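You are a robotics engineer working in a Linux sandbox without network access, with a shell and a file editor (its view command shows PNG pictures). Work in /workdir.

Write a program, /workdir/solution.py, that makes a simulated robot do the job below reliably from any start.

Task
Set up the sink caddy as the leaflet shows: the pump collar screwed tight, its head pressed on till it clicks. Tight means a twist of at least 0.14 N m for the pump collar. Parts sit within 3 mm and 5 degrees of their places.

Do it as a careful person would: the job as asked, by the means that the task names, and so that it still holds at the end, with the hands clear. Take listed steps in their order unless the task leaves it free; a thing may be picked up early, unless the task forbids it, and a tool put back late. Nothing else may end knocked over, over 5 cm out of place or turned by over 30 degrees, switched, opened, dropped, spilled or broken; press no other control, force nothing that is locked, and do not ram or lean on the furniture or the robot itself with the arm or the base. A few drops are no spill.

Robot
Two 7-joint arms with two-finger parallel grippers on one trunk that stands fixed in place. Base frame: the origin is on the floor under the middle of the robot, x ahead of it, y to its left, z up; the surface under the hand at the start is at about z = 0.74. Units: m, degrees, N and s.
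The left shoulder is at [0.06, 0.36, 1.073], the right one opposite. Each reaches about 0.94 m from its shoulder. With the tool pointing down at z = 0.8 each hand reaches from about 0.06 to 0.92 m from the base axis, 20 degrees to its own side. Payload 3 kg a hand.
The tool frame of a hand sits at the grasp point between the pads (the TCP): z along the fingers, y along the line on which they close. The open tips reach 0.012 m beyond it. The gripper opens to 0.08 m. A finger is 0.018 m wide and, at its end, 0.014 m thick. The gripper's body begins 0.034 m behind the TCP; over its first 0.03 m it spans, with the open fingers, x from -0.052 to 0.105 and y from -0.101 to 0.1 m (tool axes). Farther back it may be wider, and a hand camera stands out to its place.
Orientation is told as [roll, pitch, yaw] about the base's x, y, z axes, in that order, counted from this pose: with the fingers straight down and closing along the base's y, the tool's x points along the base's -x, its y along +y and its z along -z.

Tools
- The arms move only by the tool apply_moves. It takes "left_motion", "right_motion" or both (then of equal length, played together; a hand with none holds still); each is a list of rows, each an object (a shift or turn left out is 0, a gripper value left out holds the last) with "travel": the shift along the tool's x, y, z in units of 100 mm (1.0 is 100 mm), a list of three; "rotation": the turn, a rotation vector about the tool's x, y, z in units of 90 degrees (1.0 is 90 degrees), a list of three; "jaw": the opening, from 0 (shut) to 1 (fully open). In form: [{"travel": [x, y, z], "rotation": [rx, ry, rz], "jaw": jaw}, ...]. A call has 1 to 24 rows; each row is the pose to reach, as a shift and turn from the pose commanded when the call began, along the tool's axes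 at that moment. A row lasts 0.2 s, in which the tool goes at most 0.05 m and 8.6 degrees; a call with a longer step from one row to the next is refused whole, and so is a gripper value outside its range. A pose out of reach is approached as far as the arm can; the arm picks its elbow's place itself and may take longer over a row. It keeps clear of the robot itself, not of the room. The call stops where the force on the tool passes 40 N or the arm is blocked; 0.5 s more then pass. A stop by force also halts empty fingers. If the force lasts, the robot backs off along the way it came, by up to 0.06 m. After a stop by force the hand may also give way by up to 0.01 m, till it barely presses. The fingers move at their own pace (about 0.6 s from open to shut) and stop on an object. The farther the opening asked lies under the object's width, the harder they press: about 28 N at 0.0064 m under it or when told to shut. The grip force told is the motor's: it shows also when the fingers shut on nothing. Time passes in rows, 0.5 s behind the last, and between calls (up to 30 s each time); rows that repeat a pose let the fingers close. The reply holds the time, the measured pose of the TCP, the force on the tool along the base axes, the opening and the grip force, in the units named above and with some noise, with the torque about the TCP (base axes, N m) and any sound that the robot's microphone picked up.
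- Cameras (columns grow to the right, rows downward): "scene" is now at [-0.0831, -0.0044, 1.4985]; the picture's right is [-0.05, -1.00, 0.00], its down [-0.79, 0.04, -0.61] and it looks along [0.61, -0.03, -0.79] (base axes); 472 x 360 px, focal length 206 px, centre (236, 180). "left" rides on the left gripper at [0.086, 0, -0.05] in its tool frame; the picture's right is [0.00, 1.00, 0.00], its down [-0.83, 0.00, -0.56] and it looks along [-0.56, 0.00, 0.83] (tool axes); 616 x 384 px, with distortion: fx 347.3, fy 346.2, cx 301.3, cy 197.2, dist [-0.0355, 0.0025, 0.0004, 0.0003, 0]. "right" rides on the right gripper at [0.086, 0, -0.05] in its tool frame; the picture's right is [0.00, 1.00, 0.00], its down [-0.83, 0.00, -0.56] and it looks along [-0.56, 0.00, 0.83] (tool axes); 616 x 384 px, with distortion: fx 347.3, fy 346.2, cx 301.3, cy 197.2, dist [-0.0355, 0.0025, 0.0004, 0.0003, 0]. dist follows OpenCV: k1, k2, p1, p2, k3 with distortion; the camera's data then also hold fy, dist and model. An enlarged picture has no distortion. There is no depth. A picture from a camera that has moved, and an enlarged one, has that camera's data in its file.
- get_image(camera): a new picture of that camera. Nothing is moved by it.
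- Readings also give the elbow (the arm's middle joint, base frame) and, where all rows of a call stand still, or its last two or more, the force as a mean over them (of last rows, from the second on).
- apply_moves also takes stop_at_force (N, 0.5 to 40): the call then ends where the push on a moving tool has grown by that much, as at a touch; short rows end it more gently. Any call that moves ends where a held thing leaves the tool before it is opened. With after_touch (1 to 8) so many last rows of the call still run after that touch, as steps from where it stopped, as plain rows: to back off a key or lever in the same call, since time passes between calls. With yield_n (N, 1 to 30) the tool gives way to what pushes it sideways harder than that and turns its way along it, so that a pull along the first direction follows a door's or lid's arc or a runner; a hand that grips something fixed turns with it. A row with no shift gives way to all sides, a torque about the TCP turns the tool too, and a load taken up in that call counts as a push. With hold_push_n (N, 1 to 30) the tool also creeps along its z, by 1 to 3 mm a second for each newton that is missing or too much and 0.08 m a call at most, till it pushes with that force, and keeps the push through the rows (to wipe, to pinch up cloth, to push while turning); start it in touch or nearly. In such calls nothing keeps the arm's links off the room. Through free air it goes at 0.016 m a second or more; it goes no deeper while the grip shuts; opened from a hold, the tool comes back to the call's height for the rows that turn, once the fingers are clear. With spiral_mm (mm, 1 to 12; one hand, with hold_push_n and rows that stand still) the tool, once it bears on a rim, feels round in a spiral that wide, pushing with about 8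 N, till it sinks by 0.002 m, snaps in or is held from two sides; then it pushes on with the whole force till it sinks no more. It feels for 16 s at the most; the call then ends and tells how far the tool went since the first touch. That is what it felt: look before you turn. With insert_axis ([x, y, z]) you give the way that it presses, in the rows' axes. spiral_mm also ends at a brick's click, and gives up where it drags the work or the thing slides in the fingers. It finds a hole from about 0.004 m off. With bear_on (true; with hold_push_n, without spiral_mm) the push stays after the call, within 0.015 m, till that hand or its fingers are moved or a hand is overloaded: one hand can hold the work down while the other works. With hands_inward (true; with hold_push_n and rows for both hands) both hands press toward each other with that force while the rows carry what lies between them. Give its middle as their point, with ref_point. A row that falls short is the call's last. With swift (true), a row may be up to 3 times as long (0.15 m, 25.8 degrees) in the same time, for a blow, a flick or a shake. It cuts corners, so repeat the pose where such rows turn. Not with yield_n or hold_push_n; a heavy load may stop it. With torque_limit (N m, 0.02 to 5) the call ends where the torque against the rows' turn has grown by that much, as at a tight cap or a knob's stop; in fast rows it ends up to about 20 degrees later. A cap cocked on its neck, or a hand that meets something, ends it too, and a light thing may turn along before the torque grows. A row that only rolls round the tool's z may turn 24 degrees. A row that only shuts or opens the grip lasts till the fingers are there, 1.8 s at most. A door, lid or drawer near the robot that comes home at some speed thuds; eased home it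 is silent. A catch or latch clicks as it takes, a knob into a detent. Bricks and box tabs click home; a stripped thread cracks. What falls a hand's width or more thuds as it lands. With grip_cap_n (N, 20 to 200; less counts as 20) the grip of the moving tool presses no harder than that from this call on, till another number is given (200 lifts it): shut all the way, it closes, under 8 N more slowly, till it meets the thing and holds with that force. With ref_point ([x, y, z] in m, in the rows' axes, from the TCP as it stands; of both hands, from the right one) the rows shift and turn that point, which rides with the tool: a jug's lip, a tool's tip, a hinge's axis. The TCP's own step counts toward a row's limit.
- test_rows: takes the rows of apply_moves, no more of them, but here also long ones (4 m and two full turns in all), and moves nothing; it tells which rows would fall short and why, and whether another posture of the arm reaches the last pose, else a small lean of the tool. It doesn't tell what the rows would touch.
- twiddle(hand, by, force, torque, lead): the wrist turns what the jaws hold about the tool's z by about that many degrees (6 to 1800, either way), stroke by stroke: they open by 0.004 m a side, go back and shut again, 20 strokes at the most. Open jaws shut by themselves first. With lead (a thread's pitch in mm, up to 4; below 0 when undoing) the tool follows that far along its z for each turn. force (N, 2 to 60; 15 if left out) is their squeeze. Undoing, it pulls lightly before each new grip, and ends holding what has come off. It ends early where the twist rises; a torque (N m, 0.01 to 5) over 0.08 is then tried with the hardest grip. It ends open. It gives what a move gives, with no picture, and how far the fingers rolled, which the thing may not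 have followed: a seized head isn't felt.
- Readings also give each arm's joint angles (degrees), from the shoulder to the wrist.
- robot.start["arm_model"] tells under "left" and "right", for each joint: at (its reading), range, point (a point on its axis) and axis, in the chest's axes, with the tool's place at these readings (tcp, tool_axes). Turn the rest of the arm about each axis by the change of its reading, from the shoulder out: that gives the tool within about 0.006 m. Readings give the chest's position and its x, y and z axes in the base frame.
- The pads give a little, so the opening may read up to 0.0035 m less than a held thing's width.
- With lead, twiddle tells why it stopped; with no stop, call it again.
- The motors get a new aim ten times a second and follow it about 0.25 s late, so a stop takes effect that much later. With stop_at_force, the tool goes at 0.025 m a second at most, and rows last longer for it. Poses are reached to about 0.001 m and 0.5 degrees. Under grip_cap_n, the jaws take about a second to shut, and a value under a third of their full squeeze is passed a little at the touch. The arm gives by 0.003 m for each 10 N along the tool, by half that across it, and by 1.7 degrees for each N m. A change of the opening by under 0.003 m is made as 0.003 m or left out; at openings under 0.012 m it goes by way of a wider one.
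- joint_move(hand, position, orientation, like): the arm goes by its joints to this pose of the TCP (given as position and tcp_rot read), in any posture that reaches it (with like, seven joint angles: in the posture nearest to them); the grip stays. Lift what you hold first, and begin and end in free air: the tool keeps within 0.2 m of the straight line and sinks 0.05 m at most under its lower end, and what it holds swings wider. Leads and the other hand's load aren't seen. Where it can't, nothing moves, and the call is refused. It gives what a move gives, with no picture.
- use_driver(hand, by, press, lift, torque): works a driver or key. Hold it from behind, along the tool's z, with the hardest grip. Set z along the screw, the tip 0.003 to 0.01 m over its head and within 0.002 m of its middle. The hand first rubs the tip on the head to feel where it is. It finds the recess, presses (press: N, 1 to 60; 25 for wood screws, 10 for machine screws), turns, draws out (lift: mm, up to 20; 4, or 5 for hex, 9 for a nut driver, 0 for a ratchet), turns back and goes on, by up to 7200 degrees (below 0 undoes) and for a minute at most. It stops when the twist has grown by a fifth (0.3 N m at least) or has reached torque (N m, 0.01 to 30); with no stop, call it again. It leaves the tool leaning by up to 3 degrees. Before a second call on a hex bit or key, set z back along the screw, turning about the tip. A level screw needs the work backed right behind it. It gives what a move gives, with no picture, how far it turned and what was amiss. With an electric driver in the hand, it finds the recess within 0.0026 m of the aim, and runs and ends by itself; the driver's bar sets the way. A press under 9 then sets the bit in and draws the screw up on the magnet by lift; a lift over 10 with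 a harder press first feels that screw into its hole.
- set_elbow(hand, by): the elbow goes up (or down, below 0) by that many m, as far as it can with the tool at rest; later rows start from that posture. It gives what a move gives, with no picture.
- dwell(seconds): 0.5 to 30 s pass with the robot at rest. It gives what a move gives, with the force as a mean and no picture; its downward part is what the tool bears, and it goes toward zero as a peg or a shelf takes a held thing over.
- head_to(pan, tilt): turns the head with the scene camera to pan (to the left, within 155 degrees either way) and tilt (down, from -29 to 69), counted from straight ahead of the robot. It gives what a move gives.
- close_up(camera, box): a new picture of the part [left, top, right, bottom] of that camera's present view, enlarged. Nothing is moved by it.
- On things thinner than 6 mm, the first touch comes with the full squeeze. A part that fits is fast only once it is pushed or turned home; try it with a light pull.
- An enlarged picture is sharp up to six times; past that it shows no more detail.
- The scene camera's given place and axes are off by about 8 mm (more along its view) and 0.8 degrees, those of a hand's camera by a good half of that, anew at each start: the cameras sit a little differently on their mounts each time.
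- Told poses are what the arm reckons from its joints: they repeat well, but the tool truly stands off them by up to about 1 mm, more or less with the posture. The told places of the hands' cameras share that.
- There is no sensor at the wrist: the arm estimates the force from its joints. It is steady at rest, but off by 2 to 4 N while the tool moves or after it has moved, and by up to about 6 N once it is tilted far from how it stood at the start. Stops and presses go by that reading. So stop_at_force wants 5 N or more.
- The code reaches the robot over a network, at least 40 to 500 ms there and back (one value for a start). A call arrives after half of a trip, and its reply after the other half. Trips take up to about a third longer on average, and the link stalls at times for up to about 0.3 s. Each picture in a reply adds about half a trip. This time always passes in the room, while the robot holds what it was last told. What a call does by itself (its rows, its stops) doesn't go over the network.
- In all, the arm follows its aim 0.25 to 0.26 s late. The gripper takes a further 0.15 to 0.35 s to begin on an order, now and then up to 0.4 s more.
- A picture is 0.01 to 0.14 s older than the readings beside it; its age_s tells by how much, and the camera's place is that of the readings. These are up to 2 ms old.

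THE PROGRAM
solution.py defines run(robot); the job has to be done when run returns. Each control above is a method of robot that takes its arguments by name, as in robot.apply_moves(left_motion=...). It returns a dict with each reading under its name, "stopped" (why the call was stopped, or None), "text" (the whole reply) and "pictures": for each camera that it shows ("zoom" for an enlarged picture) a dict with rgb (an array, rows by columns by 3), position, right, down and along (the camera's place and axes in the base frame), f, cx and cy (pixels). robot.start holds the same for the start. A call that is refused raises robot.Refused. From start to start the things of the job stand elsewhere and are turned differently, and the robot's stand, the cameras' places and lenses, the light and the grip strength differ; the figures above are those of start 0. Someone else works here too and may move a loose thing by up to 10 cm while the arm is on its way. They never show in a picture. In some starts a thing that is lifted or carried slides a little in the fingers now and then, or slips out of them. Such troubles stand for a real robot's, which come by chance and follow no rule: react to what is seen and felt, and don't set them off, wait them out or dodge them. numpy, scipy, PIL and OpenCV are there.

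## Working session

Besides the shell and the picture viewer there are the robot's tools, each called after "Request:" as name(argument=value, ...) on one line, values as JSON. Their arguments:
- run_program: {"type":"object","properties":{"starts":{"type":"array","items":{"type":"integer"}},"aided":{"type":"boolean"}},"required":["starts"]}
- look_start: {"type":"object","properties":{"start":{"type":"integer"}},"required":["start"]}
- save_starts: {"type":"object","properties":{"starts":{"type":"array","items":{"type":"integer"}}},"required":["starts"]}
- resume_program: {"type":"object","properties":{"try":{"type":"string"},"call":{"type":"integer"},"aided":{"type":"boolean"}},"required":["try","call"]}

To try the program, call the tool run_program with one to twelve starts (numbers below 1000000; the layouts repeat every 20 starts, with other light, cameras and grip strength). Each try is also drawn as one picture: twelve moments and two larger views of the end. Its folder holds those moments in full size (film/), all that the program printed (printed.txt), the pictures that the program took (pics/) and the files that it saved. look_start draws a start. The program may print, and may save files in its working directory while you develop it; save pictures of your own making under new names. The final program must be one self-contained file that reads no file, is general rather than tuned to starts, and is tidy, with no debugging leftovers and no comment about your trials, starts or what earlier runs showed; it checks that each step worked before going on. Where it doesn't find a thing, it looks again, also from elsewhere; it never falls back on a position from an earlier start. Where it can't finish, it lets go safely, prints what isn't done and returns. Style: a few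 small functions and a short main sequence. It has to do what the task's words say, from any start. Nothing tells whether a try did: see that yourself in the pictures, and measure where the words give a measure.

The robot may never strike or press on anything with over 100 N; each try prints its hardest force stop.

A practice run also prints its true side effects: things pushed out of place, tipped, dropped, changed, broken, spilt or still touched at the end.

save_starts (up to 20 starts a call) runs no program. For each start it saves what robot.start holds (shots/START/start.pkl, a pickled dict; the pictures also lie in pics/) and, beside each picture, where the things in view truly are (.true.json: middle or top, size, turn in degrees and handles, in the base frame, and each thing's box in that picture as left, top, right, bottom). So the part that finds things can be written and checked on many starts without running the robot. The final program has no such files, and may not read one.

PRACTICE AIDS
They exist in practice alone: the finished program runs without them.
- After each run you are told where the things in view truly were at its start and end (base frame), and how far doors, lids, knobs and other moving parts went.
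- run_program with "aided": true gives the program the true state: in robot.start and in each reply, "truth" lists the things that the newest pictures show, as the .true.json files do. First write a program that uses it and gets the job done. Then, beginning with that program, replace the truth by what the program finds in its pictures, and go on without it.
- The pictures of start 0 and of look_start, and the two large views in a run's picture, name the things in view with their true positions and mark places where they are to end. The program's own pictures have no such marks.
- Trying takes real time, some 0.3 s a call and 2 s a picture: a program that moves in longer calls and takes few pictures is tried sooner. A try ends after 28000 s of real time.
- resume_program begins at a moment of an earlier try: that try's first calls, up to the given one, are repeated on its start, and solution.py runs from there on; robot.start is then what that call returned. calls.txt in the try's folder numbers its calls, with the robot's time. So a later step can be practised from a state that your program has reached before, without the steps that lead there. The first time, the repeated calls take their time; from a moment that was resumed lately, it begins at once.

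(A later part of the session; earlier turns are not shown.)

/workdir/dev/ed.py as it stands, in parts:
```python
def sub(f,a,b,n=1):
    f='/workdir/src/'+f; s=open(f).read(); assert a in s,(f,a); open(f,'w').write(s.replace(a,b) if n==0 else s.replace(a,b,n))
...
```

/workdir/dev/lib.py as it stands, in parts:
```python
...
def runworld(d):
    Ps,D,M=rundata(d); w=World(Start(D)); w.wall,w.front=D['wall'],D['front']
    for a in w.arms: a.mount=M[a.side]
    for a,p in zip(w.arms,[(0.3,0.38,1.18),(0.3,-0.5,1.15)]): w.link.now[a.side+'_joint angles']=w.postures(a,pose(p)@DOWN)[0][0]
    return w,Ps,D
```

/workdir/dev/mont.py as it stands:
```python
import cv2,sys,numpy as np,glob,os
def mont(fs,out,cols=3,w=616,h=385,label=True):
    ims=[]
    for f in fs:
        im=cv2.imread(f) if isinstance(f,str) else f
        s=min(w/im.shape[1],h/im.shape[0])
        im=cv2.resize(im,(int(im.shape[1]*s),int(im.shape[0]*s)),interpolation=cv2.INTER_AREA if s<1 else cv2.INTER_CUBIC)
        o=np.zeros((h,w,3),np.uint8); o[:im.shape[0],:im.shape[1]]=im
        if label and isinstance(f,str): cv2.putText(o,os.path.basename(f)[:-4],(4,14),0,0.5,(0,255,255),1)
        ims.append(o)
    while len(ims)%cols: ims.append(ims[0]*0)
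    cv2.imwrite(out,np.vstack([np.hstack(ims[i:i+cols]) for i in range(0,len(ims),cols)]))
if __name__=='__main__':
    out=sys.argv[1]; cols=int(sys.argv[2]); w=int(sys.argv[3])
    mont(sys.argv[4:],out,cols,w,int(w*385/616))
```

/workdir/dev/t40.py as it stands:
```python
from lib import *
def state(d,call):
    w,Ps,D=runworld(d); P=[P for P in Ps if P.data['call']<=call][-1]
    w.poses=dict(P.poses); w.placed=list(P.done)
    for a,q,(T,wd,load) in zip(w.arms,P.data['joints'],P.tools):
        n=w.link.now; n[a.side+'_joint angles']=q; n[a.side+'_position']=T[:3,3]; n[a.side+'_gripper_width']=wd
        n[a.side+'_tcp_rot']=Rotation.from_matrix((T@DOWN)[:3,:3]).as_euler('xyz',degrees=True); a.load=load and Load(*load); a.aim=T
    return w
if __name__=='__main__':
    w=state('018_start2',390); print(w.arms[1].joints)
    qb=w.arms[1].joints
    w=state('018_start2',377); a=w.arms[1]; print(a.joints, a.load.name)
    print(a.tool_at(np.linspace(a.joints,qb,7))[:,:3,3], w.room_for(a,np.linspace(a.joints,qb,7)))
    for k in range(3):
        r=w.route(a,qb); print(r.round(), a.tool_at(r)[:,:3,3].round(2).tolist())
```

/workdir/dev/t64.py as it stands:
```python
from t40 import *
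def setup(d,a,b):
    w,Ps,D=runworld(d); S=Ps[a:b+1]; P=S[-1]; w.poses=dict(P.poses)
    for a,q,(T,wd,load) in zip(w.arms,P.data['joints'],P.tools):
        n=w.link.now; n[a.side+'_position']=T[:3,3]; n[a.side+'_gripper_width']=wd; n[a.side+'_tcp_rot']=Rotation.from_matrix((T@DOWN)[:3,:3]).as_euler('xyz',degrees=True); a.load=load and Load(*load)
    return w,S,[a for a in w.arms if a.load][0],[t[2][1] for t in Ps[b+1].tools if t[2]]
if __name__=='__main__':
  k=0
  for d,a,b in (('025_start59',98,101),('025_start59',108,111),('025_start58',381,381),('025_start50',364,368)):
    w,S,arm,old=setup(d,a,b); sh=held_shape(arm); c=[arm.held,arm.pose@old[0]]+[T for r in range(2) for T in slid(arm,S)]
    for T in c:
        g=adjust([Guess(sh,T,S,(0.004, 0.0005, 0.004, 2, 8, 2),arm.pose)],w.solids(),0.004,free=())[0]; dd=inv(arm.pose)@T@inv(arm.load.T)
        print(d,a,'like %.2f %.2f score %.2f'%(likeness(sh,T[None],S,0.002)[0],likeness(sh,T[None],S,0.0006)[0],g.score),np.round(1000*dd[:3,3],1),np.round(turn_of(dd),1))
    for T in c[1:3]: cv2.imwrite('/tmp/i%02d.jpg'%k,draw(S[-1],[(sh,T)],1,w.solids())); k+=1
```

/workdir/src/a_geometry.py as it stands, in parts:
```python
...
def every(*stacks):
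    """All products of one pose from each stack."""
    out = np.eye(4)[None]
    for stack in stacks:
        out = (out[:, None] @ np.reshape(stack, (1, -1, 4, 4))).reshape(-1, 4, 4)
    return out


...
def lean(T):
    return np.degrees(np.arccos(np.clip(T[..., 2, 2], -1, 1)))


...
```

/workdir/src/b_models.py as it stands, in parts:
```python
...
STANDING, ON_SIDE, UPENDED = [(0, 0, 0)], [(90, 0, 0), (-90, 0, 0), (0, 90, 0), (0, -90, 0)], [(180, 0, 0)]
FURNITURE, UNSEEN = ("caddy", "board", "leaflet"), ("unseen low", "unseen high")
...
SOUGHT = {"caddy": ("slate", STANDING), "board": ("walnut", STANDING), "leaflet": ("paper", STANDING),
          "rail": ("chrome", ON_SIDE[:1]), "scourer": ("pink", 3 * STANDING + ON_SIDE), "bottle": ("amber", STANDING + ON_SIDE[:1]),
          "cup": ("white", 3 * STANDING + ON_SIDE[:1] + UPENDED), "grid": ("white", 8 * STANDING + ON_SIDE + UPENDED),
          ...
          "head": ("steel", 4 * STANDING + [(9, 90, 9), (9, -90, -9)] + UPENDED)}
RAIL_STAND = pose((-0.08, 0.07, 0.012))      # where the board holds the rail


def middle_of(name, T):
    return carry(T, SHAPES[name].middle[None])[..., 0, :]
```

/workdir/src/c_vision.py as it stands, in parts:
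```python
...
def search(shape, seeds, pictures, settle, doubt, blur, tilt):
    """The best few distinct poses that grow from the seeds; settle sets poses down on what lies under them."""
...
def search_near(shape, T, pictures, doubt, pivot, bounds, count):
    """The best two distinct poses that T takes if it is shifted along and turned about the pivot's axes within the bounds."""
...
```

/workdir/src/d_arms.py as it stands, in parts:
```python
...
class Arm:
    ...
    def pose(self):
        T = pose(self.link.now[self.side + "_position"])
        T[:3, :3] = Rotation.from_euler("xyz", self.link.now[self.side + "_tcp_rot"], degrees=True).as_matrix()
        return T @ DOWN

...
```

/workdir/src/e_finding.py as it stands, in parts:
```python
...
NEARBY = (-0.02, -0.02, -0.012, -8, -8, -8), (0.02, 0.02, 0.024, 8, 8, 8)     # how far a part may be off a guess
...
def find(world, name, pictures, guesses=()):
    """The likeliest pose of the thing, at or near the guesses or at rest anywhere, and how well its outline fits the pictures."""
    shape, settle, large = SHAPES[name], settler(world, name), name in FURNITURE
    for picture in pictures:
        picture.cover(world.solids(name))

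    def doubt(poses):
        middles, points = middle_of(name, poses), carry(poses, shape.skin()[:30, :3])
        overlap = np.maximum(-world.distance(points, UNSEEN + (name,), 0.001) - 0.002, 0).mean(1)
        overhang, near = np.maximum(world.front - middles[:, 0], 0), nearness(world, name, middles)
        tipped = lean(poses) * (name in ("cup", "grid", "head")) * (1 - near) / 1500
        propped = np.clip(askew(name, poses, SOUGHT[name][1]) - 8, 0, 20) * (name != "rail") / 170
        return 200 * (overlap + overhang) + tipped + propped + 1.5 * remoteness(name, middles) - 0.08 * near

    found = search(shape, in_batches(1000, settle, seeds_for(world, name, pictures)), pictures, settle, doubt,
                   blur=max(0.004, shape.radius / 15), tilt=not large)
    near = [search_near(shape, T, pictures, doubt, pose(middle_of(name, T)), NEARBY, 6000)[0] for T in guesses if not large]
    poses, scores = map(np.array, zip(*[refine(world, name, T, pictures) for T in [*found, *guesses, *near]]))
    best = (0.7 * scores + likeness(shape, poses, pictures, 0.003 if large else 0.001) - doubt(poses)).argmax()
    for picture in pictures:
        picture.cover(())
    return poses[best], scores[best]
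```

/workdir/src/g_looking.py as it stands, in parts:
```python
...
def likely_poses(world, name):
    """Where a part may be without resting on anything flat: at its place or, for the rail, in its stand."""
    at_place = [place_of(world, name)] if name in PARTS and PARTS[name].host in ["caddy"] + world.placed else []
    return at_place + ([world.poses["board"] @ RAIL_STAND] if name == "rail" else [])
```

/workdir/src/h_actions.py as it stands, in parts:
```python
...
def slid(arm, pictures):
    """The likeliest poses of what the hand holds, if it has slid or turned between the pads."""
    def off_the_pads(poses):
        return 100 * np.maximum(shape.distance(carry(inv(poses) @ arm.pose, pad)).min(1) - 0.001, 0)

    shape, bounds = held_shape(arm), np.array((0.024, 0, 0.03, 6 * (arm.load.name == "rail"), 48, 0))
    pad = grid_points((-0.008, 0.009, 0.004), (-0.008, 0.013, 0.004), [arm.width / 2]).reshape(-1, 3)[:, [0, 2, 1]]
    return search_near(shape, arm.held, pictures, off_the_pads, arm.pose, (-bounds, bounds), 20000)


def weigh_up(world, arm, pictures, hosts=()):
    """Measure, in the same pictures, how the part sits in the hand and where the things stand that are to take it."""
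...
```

View /workdir/m.png

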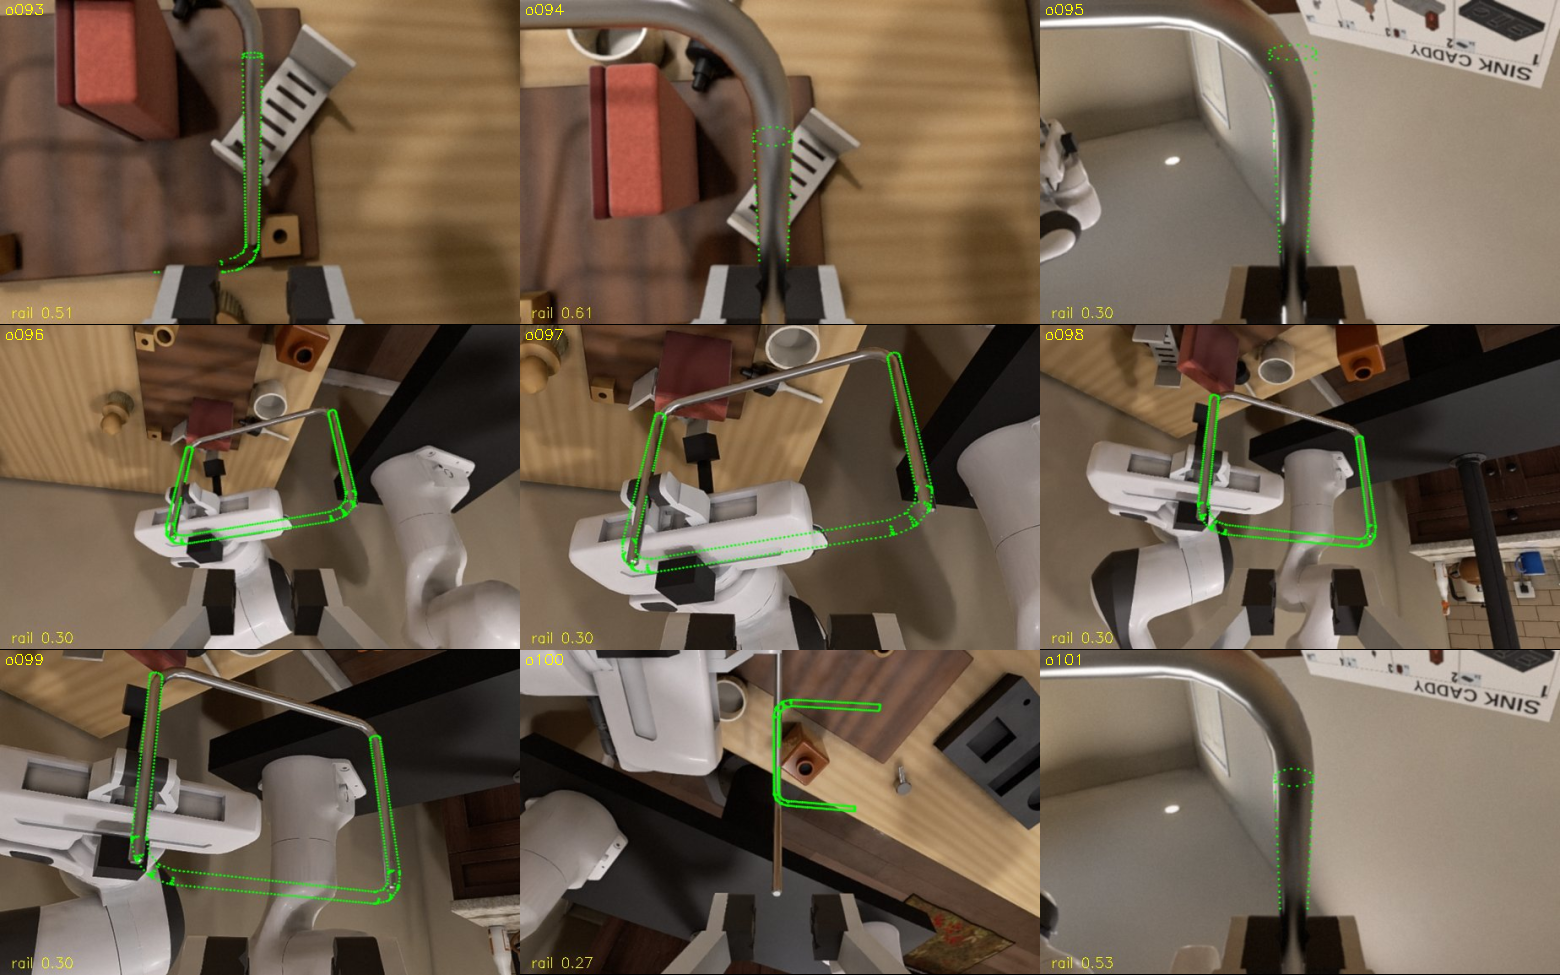

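```bash
cd /workdir; cat dev/t62.py; cat dev/lib.py; cat dev/ed.py; for r in 1 7 11; do grep -n "find rail\|STOCK\|DROP" runs/026_start$r/log.txt | cut -c1-120 | head -30; echo; done
```

```text
from t55 import *
for d,a,b in ((58,264,273),(50,306,315),(55,213,222),(53,9,14)):
    w,S,T,_=case('025_start%d'%d,a,b); D=pickle.load(open('/workdir/runs/025_start%d/data.pkl'%d,'rb'))
    if d==53: P=runworld('025_start53')[1]; w.poses=dict([p for p in P if 'rail' in p.poses][0].poses)
    w.poses.pop('rail',None); t=time.time()
    U,s=find(w,'rail',S,likely_poses(w,'rail')); dd=inv(T@pose(SHAPES['rail'].middle))@U@pose(SHAPES['rail'].middle)
    print(d,'%.2f'%s,np.round(1000*dd[:3,3],1),np.round(turn_of(dd),1),'%.0fs'%(time.time()-t))
import sys,glob,os,pickle,time
for _f in sorted(glob.glob(os.environ.get('SRC','/workdir/src')+'/[a-y]_*.py')): exec(compile(open(_f).read(),_f,'exec'))
from util import loaddata, save, truth
from mont import mont
np.set_printoptions(precision=4,suppress=True,linewidth=160)
def rundir(i): return sorted(glob.glob(f'/workdir/runs/009_start{i}')+glob.glob(f'/workdir/runs/010_start{i}'))[0]
CAMERA = frame((0.0863, 0, -0.051), (-0.5616, 0, 0.8274), (-0.8274, 0, -0.5616))
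def dataset(d):
    d=rundir(d) if isinstance(d,int) else d; D=loaddata(d if d.startswith('/') else '/workdir/runs/'+d); arms={k:Mount(MOUNT,CAMERA) for k in('left','right')}; out=[]
    for p in D['pics']:
        if p['cam']=='scene': continue
        tool=p['tool'] if 'tool' in p else out[-1].tool
        sc=[(FINGER,tool@pose(Y*0.04)),(FINGER,tool@turned(Z,180)@pose(Y*0.04))]
        P=Picture(p,tool,arms[p['cam']],out[-1].drift if out and p['tag']!='wide' else Slack(DRIFT),sc); P.tag=p['tag']; P.cam=p['cam']; P.rgb=p['rgb']; out.append(P)
    return out,D['truth'],arms
def tpose(t,z=None):
    c=list(t['centre']); c[2]=t['foot_top_z'][0] if z is None else z
    return pose(c,(0,0,t['yaw']))
def draw(P,items,scale=1,others=()):
    im=cv2.resize(P.rgb,None,fx=scale,fy=scale,interpolation=cv2.INTER_CUBIC)
    for shape,T in items:
        pts,_=shape.outline(carry(inv(T),P.camera[:3,3])[0]); pts=carry(T,pts)
        pts=pts[~P.hidden(pts,others)]
        for u in (P.pixels(pts)+0.5)*scale-0.5: cv2.circle(im,tuple(int(round(x*8)) for x in u),6,(0,255,0),-1,cv2.LINE_AA,3)
    return im[:,:,::-1]
def plane(P,T,x0,x1,y0,y1,res,grid=10):
    """picture resampled on the xy plane of T, mm units, y up"""
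    xs,ys=np.meshgrid(np.arange(x0,x1,res),np.arange(y1,y0,-res))
    im=sample(P.rgb,P.pixels(carry(T,np.stack([xs,ys,0*xs],-1).reshape(-1,3)/1000).reshape(xs.shape+(3,)))).copy()
    o=im.copy()
    for x in np.arange(np.ceil(x0/grid)*grid,x1,grid):
        u=int(round((x-x0)/res)); cv2.line(o,(u,0),(u,9999),(0,255,255),1); cv2.putText(im,'%g'%x,(u+1,10),0,0.35,(0,255,0),1); cv2.putText(o,'%g'%x,(u+1,10),0,0.35,(0,255,0),1)
    for y in np.arange(np.ceil(y0/grid)*grid,y1,grid):
        v=int(round((y1-y)/res)); cv2.line(o,(0,v),(9999,v),(0,255,255),1); cv2.putText(im,'%g'%y,(1,v-1),0,0.35,(0,255,0),1); cv2.putText(o,'%g'%y,(1,v-1),0,0.35,(0,255,0),1)
    return cv2.addWeighted(im,0.7,o,0.3,0)[:,:,::-1]
LONG=dict(caddy='sink caddy',rail='cloth rail',grid='drip grid',scourer='pink scourer',cup='brush cup',brush='palm brush',bottle='amber bottle',collar='pump collar',head='pump head',board='caddy parts board',leaflet='caddy leaflet')
def calibrated(d):
    Ps,tr,arms=dataset(d); S=[P for P in Ps if P.tag=='sink caddy']
    T,s=fit(SHAPES['caddy'],tpose(tr['sink caddy']),S,reach=0.012,give=LEVEL,free=list(arms.values())+[P.drift for P in S])
    return Ps,tr,T
def pics(Ps,n): return [P for P in Ps if P.tag==LONG[n]]
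def facing(P,c,axis):
    """plane through c that holds axis (as x) and faces the camera"""
    v=P.camera[:3,3]-c; axis=unit(np.array(axis,float)); n=unit(v-axis*(v@axis)); return frame(c,n,np.cross(n,axis))
def cached(i):
    f=f'/workdir/dev/cache/cal{i}.pkl'
    Ps,tr,arms=dataset(i)
    if not os.path.exists(f):
        Ps,tr,T=calibrated(i); os.makedirs('/workdir/dev/cache',exist_ok=True)
        pickle.dump(([P.mount.offset for P in Ps],T),open(f,'wb')); Ps,tr,arms=dataset(i)
    off,T=pickle.load(open(f,'rb'))
    for P,o in zip(Ps,off): P.mount.add(o-P.mount.offset)
    return Ps,tr,T
def set_table(Ps):
    for P in Ps[:2]: note_table_colour(P)
def old_set_table(Ps):
    for P in Ps:
        if P.tag=='wide' and not hasattr(P.mount,'table_colour'):
            P.mount.table_colour=np.zeros(3,np.float32)
            g=np.stack(np.meshgrid(np.arange(0.42,0.8,0.01),np.arange(-0.6,0.5,0.01),[0.74]),-1).reshape(-1,3); g=g[~P.hidden(g)]
            c=sample(P.colours(1),P.pixels(g)[None])[0]
            w=np.abs(c[:,:2]-(0.19,0.36)).max(1)<0.12; c=c[w]; c=c[c[:,2]>np.median(c[:,2])-0.1]
            P.mount.table_colour=np.median(c,0)-np.float32((0,0,0.04))
SYM=dict(bottle=turned(Z,np.arange(0,360,90.)),grid=turned(Z,np.array([0,180.])),rail=turned(Z,np.array([0,180.])),scourer=np.array([np.eye(4),pose((0,0,0.09),(180,0,0))]))
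def err(n,A,B):
    m=pose(SHAPES[n].middle)
    if n in('cup','brush','collar'): return gap(A@m,B@m)[0]*1000,np.degrees(np.arccos(np.clip(A[:3,2]@B[:3,2],-1,1)))
    d,a=gap(A@SYM.get(n,np.eye(4)[None])@m,B@m); return d[a.argmin()]*1000,a.min()
def plan_view(w,extra=(),f='m.png',res=0.001,ret=False):
    im=np.full((int(0.8/res),int(1.1/res),3),255,np.uint8); items=[(n,carry(T,SHAPES[n].surface(0.003))) for n,T in w.poses.items() if n in SOUGHT]
    pts=np.vstack([p for n,p in items]); pts=pts[pts[:,2].argsort()]
    col=cv2.applyColorMap(np.clip((pts[:,2]-0.74)/0.16*255,0,255).astype(np.uint8),cv2.COLORMAP_JET)[:,0]
    for p,c in zip(pts,col): cv2.circle(im,(int((0.65-p[1])/res),int((1.0-p[0])/res)),2,c.tolist(),-1)
    for P in extra:
        for p in P: cv2.circle(im,(int((0.65-p[1])/res),int((1.0-p[0])/res)),1,(0,0,0),-1)
    cv2.line(im,(int((0.65-w.wall)/res),0),(int((0.65-w.wall)/res),9999),(0,0,0))
    if ret: return im
    cv2.imwrite(f,im)
def rundata(d):
    """pictures of an online run with the poses believed at the time"""
    D=pickle.load(open(f'/workdir/runs/{d}/data.pkl','rb')); M={k:Mount(MOUNT,D['mounts'][k][2]) for k in('left','right')}; out=[]; dr={}
    for k in M: M[k].add(D['mounts'][k][0]); M[k].table_colour=D['mounts'][k][1]
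    for i,p in enumerate(D['pics']):
        p=dict(p,rgb=cv2.imdecode(p['rgb'],1)); me=p['cam']=='right'; sc=[]
        for k,(T,w,load) in enumerate(p['tools']):
            sc+=[(FINGER,F) for F in every(T,OBLONG,pose(Y*w/2))]+[(PALM,T)]*(k!=me)
        zoom='dist' not in p
        P=Picture(p,p['tools'][me][0],M[p['cam']],out[-1].drift if zoom else Slack(DRIFT),sc); P.no=i; P.zoom=zoom; P.rgb=p['rgb']; P.cam=p['cam']; P.tool,P.width,P.load=p['tools'][me]; P.poses=p['poses']; P.tools=p['tools']; P.done=p['done']; P.data=p
        out.append(P)
    return out,D,M
class Start:
    class Refused(Exception): pass
    def __init__(s,D):
        s.start=dict(pickle.load(open('/workdir/shots/0/start.pkl','rb')))
        s.start['arm_model']=D['start']['arm_model'] if 'start' in D else s.start['arm_model']
def runworld(d):
    Ps,D,M=rundata(d); w=World(Start(D)); w.wall,w.front=D['wall'],D['front']
    for a in w.arms: a.mount=M[a.side]
    for a,p in zip(w.arms,[(0.3,0.38,1.18),(0.3,-0.5,1.15)]): w.link.now[a.side+'_joint angles']=w.postures(a,pose(p)@DOWN)[0][0]
    return w,Ps,D
def sub(f,a,b,n=1):
    f='/workdir/src/'+f; s=open(f).read(); assert a in s,(f,a); open(f,'w').write(s.replace(a,b) if n==0 else s.replace(a,b,n))
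def cut(f,a,b,new):
    f='/workdir/src/'+f; s=open(f).read(); i=s.index(a); j=s.index(b,i) if b else len(s); open(f,'w').write(s[:i]+new+s[j:])
A,B,C,D,E,F,G,H,Zm='a_geometry.py b_models.py c_vision.py d_arms.py e_finding.py f_planning.py g_looking.py h_actions.py z_main.py'.split()
4:   4.6 #2 STOCK ['board', 'bottle', 'brush', 'caddy', 'collar', 'cup', 'grid', 'head', 'leaflet', 'rail', 'scourer']
58: 101.1 #57   find rail 0.47 [0.72, 0.2372, 0.8232] lean 0
145: 202.1 #101   find rail 0.59 [0.7195, 0.2372, 0.8227] lean 0
160: 239.2 #125 STOCK done
172: 267.5 #138 DROP rail askew
183: 285.3 #149 STOCK ['rail']
227: 363.7 #185   find rail 0.15 [0.6869, 0.2323, 0.756] lean 87
240: 396.4 #196   find rail 0.23 [0.6842, 0.2284, 0.7838] lean 118
250: 426.5 #205   find rail 0.20 [0.684, 0.227, 0.7829] lean 119
262: 463.2 #216   find rail 0.20 [0.642, 0.2345, 0.7891] lean 66
264: 463.2 #216 STOCK done
268: 498.1 #218 STOCK ['rail']
312: 577.8 #256   find rail 0.31 [0.6509, 0.234, 0.8071] lean 53
324: 607.0 #267   find rail 0.48 [0.6472, 0.2348, 0.8029] lean 47
337: 633.8 #279   find rail 0.52 [0.6471, 0.2354, 0.8018] lean 47
338: 633.8 #279 STOCK done

5:   6.8 #3 STOCK ['board', 'bottle', 'brush', 'caddy', 'collar', 'cup', 'grid', 'head', 'leaflet', 'rail', 'scourer']
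56: 116.3 #56   find rail 0.43 [0.6048, 0.2808, 0.8223] lean 0
157: 257.5 #109   find rail 0.57 [0.6056, 0.2805, 0.8225] lean 0
171: 301.1 #128 STOCK done
183: 329.1 #141 DROP rail midway
193: 349.1 #151 STOCK ['rail']
239: 442.9 #188   find rail 0.23 [0.5928, 0.1086, 0.914] lean 9
294: 519.2 #212   find rail 0.24 [0.9015, 0.2977, 0.8042] lean 111
305: 554.8 #222   find rail 0.14 [0.8921, 0.2888, 0.8065] lean 112
316: 588.2 #232   find rail 0.11 [0.6222, 0.059, 0.763] lean 94
323: 627.1 #241 STOCK done
326: 633.2 #242 STOCK ['rail']
370: 718.2 #279   find rail 0.15 [0.595, 0.0972, 0.7684] lean 86
410: 777.0 #296   find rail 0.17 [0.7247, 0.2105, 0.7521] lean 92
422: 816.7 #307   find rail 0.23 [0.7693, 0.2141, 0.7501] lean 93
431: 854.7 #315   find rail 0.21 [0.7657, 0.2179, 0.7516] lean 99
445: 918.3 #334 STOCK done
449: 925.1 #336 STOCK ['rail']
494:1011.0 #374   find rail 0.19 [0.5972, 0.2973, 0.8335] lean 8
544:1106.3 #407   find rail 0.20 [0.6089, 0.3046, 0.8348] lean 7
554:1140.3 #415   find rail 0.25 [0.6142, 0.3026, 0.8427] lean 0
566:1178.9 #423   find rail 0.18 [0.8215, 0.089, 0.7445] lean 92
568:1178.9 #423 STOCK done
571:1214.7 #424 STOCK ['rail']
615:1303.3 #461   find rail 0.15 [0.6523, 0.1094, 0.7684] lean 74
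664:1378.7 #489   find rail 0.20 [0.8203, 0.0898, 0.745] lean 91
673:1413.8 #497   find rail 0.19 [0.8219, 0.09, 0.7449] lean 91
681:1448.1 #504   find rail 0.18 [0.8247, 0.0916, 0.7444] lean 90
688:1490.3 #513 STOCK done
692:1496.8 #515 STOCK ['rail']

4:   5.3 #2 STOCK ['board', 'bottle', 'brush', 'caddy', 'collar', 'cup', 'grid', 'head', 'leaflet', 'rail', 'scourer']
58: 110.0 #55   find rail 0.43 [0.6054, 0.2301, 0.8219] lean 0
150: 205.9 #88   find rail 0.54 [0.6055, 0.2303, 0.823] lean 0
188: 286.2 #121 STOCK done
200: 315.7 #134 DROP rail askew
210: 333.6 #144 STOCK ['rail']
254: 423.5 #179   find rail 0.20 [0.563, 0.2147, 0.7994] lean 118
279: 467.1 #188   find rail 0.24 [0.5722, 0.2146, 0.7873] lean 121
288: 496.4 #196   find rail 0.39 [0.5714, 0.2137, 0.7854] lean 127
297: 537.5 #204   find rail 0.39 [0.5655, 0.216, 0.7891] lean 124
315: 556.3 #212 STOCK done
318: 570.3 #213 STOCK ['rail']
362: 655.3 #248   find rail 0.21 [0.5731, 0.2142, 0.7846] lean 122
388: 696.6 #258   find rail 0.46 [0.5697, 0.2138, 0.7862] lean 128
405: 714.2 #266 STOCK done
431: 807.6 #297   find rail 0.27 [0.401, 0.0479, 0.7651] lean 97
458: 895.9 #330   find rail 0.29 [0.503, 0.0056, 0.7731] lean 101
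484: 987.1 #362   find rail 0.33 [0.5801, 0.1062, 0.7571] lean 88
511:1077.6 #396   find rail 0.31 [0.5618, 0.1163, 0.7634] lean 93
537:1167.0 #429   find rail 0.36 [0.5384, 0.1398, 0.7753] lean 78
562:1257.9 #461   find rail 0.27 [0.541, 0.1405, 0.7707] lean 82
```

```bash
cd /workdir/dev; cat > t70.py <<'EOF'
# lost-rail searches on saved surveys
from t40 import *
import re
def surveys(run):
    L=open(f'/workdir/runs/{run}/log.txt').read().splitlines(); out=[]; on=False
    for i,l in enumerate(L):
        if "STOCK ['rail']" in l: on=True; first=None
        if on and first is None and 'find rail' in l:
            m=re.search(r'fit rail (\d+)-(\d+)',L[i-1]); first=(int(m[1]),int(m[2])); out.append(first)
        if 'STOCK done' in l: on=False
    return out
if __name__=='__main__':
  for s in eval(sys.argv[1]):
    run='026_start%d'%s; w,Ps,D=runworld(run)
    for a,b in surveys(run)[:2]:
        S=Ps[a:b+1]; w.poses=dict(S[0].poses); ghost=w.poses.pop('rail',None)
        for n in UNSEEN: w.poses[n]=np.eye(4)
        w.link.traces['rail']=middle_of('rail',ghost); res=[]; t=time.time()
        for rep in range(int(sys.argv[2])):
            U,sc=find(w,'rail',S,likely_poses(w,'rail')+[ghost]); res.append('%.2f %s %3.0f'%(sc,np.round(1000*middle_of('rail',U)).astype(int),lean(U)))
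        print(s,a,b,' | '.join(res),'%.0fs'%((time.time()-t)/len(res)),flush=True)
EOF
export OPENBLAS_NUM_THREADS=1
python3 t70.py "range(6)" 2 > /tmp/a.txt & python3 t70.py "range(6,12)" 2 > /tmp/b.txt; wait; cat /tmp/a.txt /tmp/b.txt; for r in 0 1 2 3 4 5 6 7 8 9 10 11; do echo $r $(grep -B200 -m1 "PLAN rail.*" <(sed -n '/DROP/,$p' ../runs/026_start$r/log.txt) | grep "fit rail\|find rail" | tail -1 | cut -c1-140); done
```

```text
0 53 62 0.43 [641 210 754]  98 | 0.44 [640 210 754]  98 19s
1 49 58 0.23 [679 233 771] 105 | 0.22 [680 234 771] 105 20s
1 71 80 0.34 [653 234 809]  55 | 0.34 [652 234 808]  54 22s
2 49 58 0.55 [652 231 822]   4 | 0.55 [652 231 822]   4 23s
3 53 65 0.42 [565 161 757]  89 | 0.43 [566 161 757]  90 28s
4 56 65 0.50 [655 230 822]   0 | 0.50 [655 230 822]   0 22s
5 49 58 0.57 [655 230 823]   0 | 0.57 [655 230 823]   0 24s
6 49 58 0.51 [ 607 -146  845]   0 | 0.51 [ 607 -146  845]   0 22s
7 49 58 0.24 [596 129 909]   7 | 0.26 [592 128 904]   0 26s
7 83 92 0.15 [724 206 752]  96 | 0.14 [527 112 758]  88 20s
8 49 58 0.51 [555 230 822]   0 | 0.51 [555 230 822]   0 18s
9 48 60 0.36 [795 174 754]  96 | 0.48 [796 173 755]  98 27s
9 90 102 0.56 [ 681 -195  745]  91 | 0.62 [ 681 -197  746]  90 19s
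10 49 58 0.54 [606 330 823]   0 | 0.54 [606 330 823]   0 23s
11 49 58 0.18 [565 228 766] 102 | 0.20 [563 231 762]  97 21s
11 75 84 0.36 [571 213 785] 128 | 0.36 [571 213 785] 128 22s
0 421.6 #196 find rail 0.49 [0.6395, 0.211, 0.7551] lean 98
1 633.8 #279 find rail 0.52 [0.6471, 0.2354, 0.8018] lean 47
2 448.9 #188 find rail 0.59 [0.6512, 0.2307, 0.8221] lean 4
3 529.8 #226 find rail 0.59 [0.5675, 0.1604, 0.7549] lean 90
4 478.9 #223 fit rail 70-73 0.61 d [-1.0, -0.0, 0.0] [-0.0, 0.0, 0.0] at [0.6537, 0.2302, 0.823] lean 0.0
5 419.8 #196 fit rail 63-66 0.68 d [-0.1, 0.0, -0.0] [0.0, -0.0, 0.0] at [0.6549, 0.2308, 0.8228] lean 0.0
6 431.1 #189 fit rail 59-62 0.62 d [0.2, -0.0, -0.0] [0.0, 0.0, 0.0] at [0.6073, -0.1463, 0.845] lean 0.0
7
8 387.1 #192 find rail 0.59 [0.555, 0.2304, 0.8216] lean 0
9 505.5 #238 find rail 0.53 [0.7988, 0.1723, 0.7529] lean 98
10 459.1 #189 fit rail 59-62 0.63 d [0.0, -0.0, -0.0] [0.0, 0.0, -0.0] at [0.605, 0.3298, 0.8225] lean 0.0
11 696.6 #258 find rail 0.46 [0.5697, 0.2138, 0.7862] lean 128
```

```bash
cd /workdir/dev; python3 - <<'EOF'
from ed import *
sub(B,'''"rail": ("chrome", ON_SIDE[:1]), "scourer"''','''"rail": ("chrome", 3 * ON_SIDE[:1] + STANDING + [(angle, 0, 0) for angle in (30, 50, 70, 110, 130)]),
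          "scourer"''')
sub(B,'''RAIL_STAND = pose((-0.08, 0.07, 0.012))      # where the board holds the rail
''','''RAIL_STAND = pose((-0.08, 0.07, 0.012))      # where the board holds the rail
END_FOR_END = pose((0, 0, 0.136), (180, 0, 0))      # the rail looks much the same with its bar at the other end of its legs
''')
sub(E,'''    near = [search_near(shape, T, pictures, doubt, pose(middle_of(name, T)), NEARBY, 6000)[0] for T in guesses if not large]
''','''    hints = [*guesses, *found, *every(found, END_FOR_END)] if name == "rail" else guesses
    near = [search_near(shape, T, pictures, doubt, pose(middle_of(name, T)), NEARBY, 6000)[0] for T in hints if not large]
''')
EOF
export OPENBLAS_NUM_THREADS=1
python3 t70.py "(0,1,3)" 3 > /tmp/a.txt & python3 t70.py "(7,9,11)" 2 > /tmp/b.txt; wait; cat /tmp/a.txt /tmp/b.txt
```

```text
0 53 62 0.43 [641 210 754]  98 | 0.43 [641 210 754]  98 | 0.43 [641 210 754]  98 20s
1 49 58 0.48 [647 235 803]  47 | 0.48 [647 235 803]  47 | 0.48 [647 235 803]  47 24s
1 71 80 0.46 [647 235 803]  47 | 0.46 [647 235 803]  47 | 0.46 [647 235 803]  47 28s
3 53 65 0.43 [566 160 755]  90 | 0.43 [566 160 754]  90 | 0.41 [565 161 756]  89 46s
7 49 58 0.51 [591 126 823]   0 | 0.51 [591 126 822]   0 39s
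7 83 92 0.53 [592 126 823]   0 | 0.52 [592 126 822]   0 33s
9 48 60 0.47 [797 173 755]  98 | 0.48 [796 173 755]  98 36s
9 90 102 0.62 [ 681 -197  746]  90 | 0.62 [ 681 -197  746]  90 30s
11 49 58 0.41 [545 214 806]  52 | 0.42 [544 214 806]  52 36s
11 75 84 0.44 [544 214 805]  52 | 0.45 [544 214 806]  52 33s
```

```bash
cd /workdir/dev; python3 - <<'EOF'
from ed import *
sub(H,'''    return search_near(shape, arm.held, pictures, off_the_pads, arm.pose, (-bounds, bounds), 20000)
''','''    by_leg = arm.load.name == "rail" and abs(arm.load.T[1, 0]) > 0.7
    return [T for start in [arm.held] + [arm.held @ END_FOR_END] * int(by_leg)
            for T in search_near(shape, start, pictures, off_the_pads, arm.pose, (-bounds, bounds), 20000)]
''')
EOF
cat > t71.py <<'EOF'
from t64 import *
w,S,arm,old=setup('026_start11',95,99); w.poses.pop('rail',None); w.poses.pop('hand',None)
T0=arm.held; t=time.time(); weigh_up(w,arm,S); print(middle_of('rail',T0),lean(T0),middle_of('rail',arm.held),lean(arm.held),time.time()-t)
EOF
export OPENBLAS_NUM_THREADS=1; python3 t71.py; grep -n "leaflet" ../runs/026_start4/log.txt | head; sed -n 1,12p ../runs/026_start4/printed.txt
```

```text
[0.4502 0.1503 0.99  ] 0.46037662764415405 [0.4512 0.1488 0.9591] 179.0850872977575 5.29328179359436
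5:   6.2 #3 STOCK ['board', 'bottle', 'brush', 'caddy', 'collar', 'cup', 'grid', 'head', 'leaflet', 'rail', 'scourer']
45:  93.4 #56   fit leaflet 0-14 0.16 d [-1.2, 0.6, 0.0] [-0.0, 0.0, 0.3] at [0.9185, -0.0536, 0.873] lean 0.0
46:  93.4 #56   fit leaflet 0-14 0.08 d [-2.8, -1.6, -0.0] [0.0, -0.0, 0.2] at [1.0282, 0.003, 0.873] lean 0.0
47:  93.4 #56   fit leaflet 0-14 0.11 d [-1.0, 2.6, 0.0] [0.0, -0.0, -0.4] at [1.0168, -0.1119, 0.873] lean 0.0
48:  93.4 #56   find leaflet 0.16 [0.9185, -0.0536, 0.873] lean 0
49:  93.4 #56 TROUBLE the leaflet was not found
52: 120.1 #58 STOCK ['board', 'bottle', 'brush', 'collar', 'cup', 'grid', 'head', 'leaflet', 'rail', 'scourer']
68: 163.0 #82   fit leaflet 15-21 0.35 d [1.0, -3.0, 0.1] [0.0, -0.0, 0.1] at [0.8983, -0.0548, 0.8731] lean 0.0
69: 163.0 #82   fit leaflet 15-21 0.10 d [0.3, -4.0, -0.0] [-0.0, -0.0, -0.1] at [0.9945, -0.0814, 0.873] lean 0.0
70: 163.0 #82   fit leaflet 15-21 0.10 d [5.2, -0.2, 0.0] [0.0, -0.0, -0.4] at [1.0243, -0.0797, 0.873] lean 0.0
the leaflet was not found
the rail slipped out of the fingers<sys>:0: UserWarning: Gimbal lock detected. Setting third angle to zero since it is not possible to uniquely determine all angles.
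```

```bash
cd /workdir; for r in 50 55 59; do echo == $r; grep -n "TROUBLE\|PLAN\|stopped\|force" runs/025_start$r/log.txt | grep -v "stop_at_force': [0-9]*} p [^s]*$" | grep "TROUBLE\|PLAN" | cut -c1-140 | head -50; done
```

```text
== 50
144: 241.1 #125 PLAN bottle right w 50 tilt 14/60 set down [0.4491, -0.29] 33s
180: 340.6 #163 PLAN bottle right w 50 tilt 15/15 insert  2s
220: 429.6 #224 PLAN collar left w 18 tilt 15/0 set down [0.431, -0.3053] 20s
225: 458.1 #230 TROUBLE the collar is not where it was
272: 562.8 #278 PLAN collar left w 33 tilt 15/90 insert  14s
342: 772.0 #368 PLAN head left w 25 tilt 0/0 insert  7s
351: 796.5 #380 TROUBLE the head slipped out of the fingers
398: 898.8 #425 PLAN head right w 25 tilt 11/60 set down [0.4589, -0.41] 59s
408: 948.6 #438 TROUBLE the head slipped out of the fingers
453:1048.8 #484 PLAN head right w 25 tilt 50/43 insert  51s
463:1098.3 #496 TROUBLE the fingers did not get the head
510:1202.3 #541 PLAN head left w 55 tilt 10/75 insert  50s
594:1384.1 #630 PLAN grid right w 3 tilt 0/0 insert  1s
646:1497.3 #702 PLAN scourer left w 30 tilt 0/0 set down [0.431, -0.29] 1s
673:1556.7 #735 PLAN scourer right w 68 tilt 15/15 insert  1s
722:1654.5 #797 PLAN cup left w 54 tilt 0/0 insert  2s
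775:1772.4 #870 PLAN brush right w 30 tilt 15/15 insert  2s
831:1875.2 #935 PLAN rail left w 8 tilt 0/0 insert  2s
839:1893.6 #945 TROUBLE the rail slipped out of the fingers
901:2029.9 #1003 TROUBLE the rail was not found
904:2045.7 #1004 TROUBLE the rail was not found
954:2154.8 #1048 PLAN rail left w 8 tilt 2/0 insert  2s
972:2177.2 #1061 TROUBLE the rail slipped out of the fingers
1036:2350.4 #1129 PLAN rail left w 8 tilt 11/75 hand over [0.55, 0.05] 20s
1052:2407.3 #1153 TROUBLE the other hand cannot take the rail
1060:2433.0 #1164 PLAN rail left w 8 tilt 75/65 hand over [0.45, -0.05] 20s
1065:2466.6 #1175 TROUBLE the other hand cannot take the rail
1079:2495.7 #1192 PLAN rail left w 8 tilt 65/64 hand over [0.45, -0.05] 20s
1084:2531.3 #1202 TROUBLE the other hand cannot take the rail
1101:2567.8 #1223 TROUBLE no way to move the rail
1110:2611.6 #1236 PLAN rail left w 8 tilt 65/63 hand over [0.45, -0.05] 21s
1115:2645.6 #1247 TROUBLE the other hand cannot take the rail
1123:2659.8 #1254 PLAN rail left w 8 tilt 64/30 set down [0.506, -0.2615] 2s
== 55
168: 253.0 #126 PLAN bottle left w 50 tilt 0/0 insert  1s
210: 338.1 #185 PLAN collar left w 33 tilt 0/90 insert  17s
218: 372.3 #196 TROUBLE the collar slipped out of the fingers
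259: 478.2 #240 PLAN collar left w 33 tilt 16/75 insert  11s
333: 684.0 #330 PLAN head left w 25 tilt 30/30 insert  7s
403: 830.6 #417 PLAN grid left w 38 tilt 15/15 set down [0.431, -0.35] 1s
444: 906.7 #461 PLAN grid left w 3 tilt 0/0 insert  1s
489:1010.8 #525 PLAN scourer right w 30 tilt 0/0 set down [0.431, -0.35] 2s
519:1071.3 #560 PLAN scourer right w 68 tilt 15/15 insert  1s
560:1148.6 #621 TROUBLE the scourer did not stay in its place
650:1363.6 #706 TROUBLE the rail was not found
654:1387.5 #708 PLAN scourer right w 68 tilt 0/0 insert  1s
776:1646.4 #844 TROUBLE the rail was not found
780:1668.3 #846 PLAN cup right w 54 tilt 0/0 insert  3s
899:1922.6 #985 TROUBLE the rail was not found
903:1943.0 #987 PLAN brush left w 30 tilt 1/0 insert  5s
1010:2187.1 #1110 TROUBLE the rail was not found
1013:2209.3 #1111 TROUBLE the rail was not found
1075:2362.1 #1173 TROUBLE the rail was not found
1078:2386.2 #1174 TROUBLE the rail was not found
1143:2532.1 #1232 TROUBLE the rail was not found
1146:2554.1 #1233 TROUBLE the rail was not found
1203:2703.9 #1292 TROUBLE the rail was not found
1207:2728.8 #1294 TROUBLE the rail was not found
1270:2877.6 #1357 TROUBLE the rail was not found
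1274:2900.9 #1359 TROUBLE the rail was not found
1340:3042.2 #1425 TROUBLE the rail was not found
1344:3067.6 #1427 TROUBLE the rail was not found
1413:3213.8 #1486 TROUBLE the rail was not found
1416:3234.9 #1487 TROUBLE the rail was not found
1473:3362.4 #1544 TROUBLE the rail was not found
1477:3388.2 #1546 TROUBLE the rail was not found
== 59
164: 258.1 #129 PLAN bottle left w 50 tilt 0/0 insert  2s
211: 360.4 #195 PLAN collar right w 33 tilt 30/60 insert  19s
285: 579.5 #283 PLAN head right w 25 tilt 0/0 insert  7s
310: 620.1 #308 TROUBLE the head sits badly in the hand
318: 643.5 #321 PLAN head right w 25 tilt 0/16 insert  10s
399: 790.0 #403 PLAN grid left w 3 tilt 0/0 insert  1s
455: 910.2 #477 PLAN scourer right w 30 tilt 30/30 set down [0.531, -0.37] 2s
483: 963.8 #513 PLAN scourer right w 68 tilt 0/0 insert  1s
533:1065.4 #582 PLAN cup right w 54 tilt 0/0 insert  4s
586:1177.1 #651 PLAN brush left w 42 tilt 0/60 set down [0.531, 0.4525] 16s
628:1267.9 #695 PLAN brush left w 42 tilt 0/60 set down [0.531, 0.4525] 12s
665:1351.3 #736 PLAN brush left w 42 tilt 0/30 set down [0.5807, 0.07] 15s
698:1429.6 #778 PLAN brush right w 42 tilt 15/60 set down [0.5557, -0.43] 17s
737:1518.9 #822 PLAN brush right w 30 tilt 30/60 insert  2s
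780:1611.0 #886 PLAN rail left w 8 tilt 15/15 insert  2s
```

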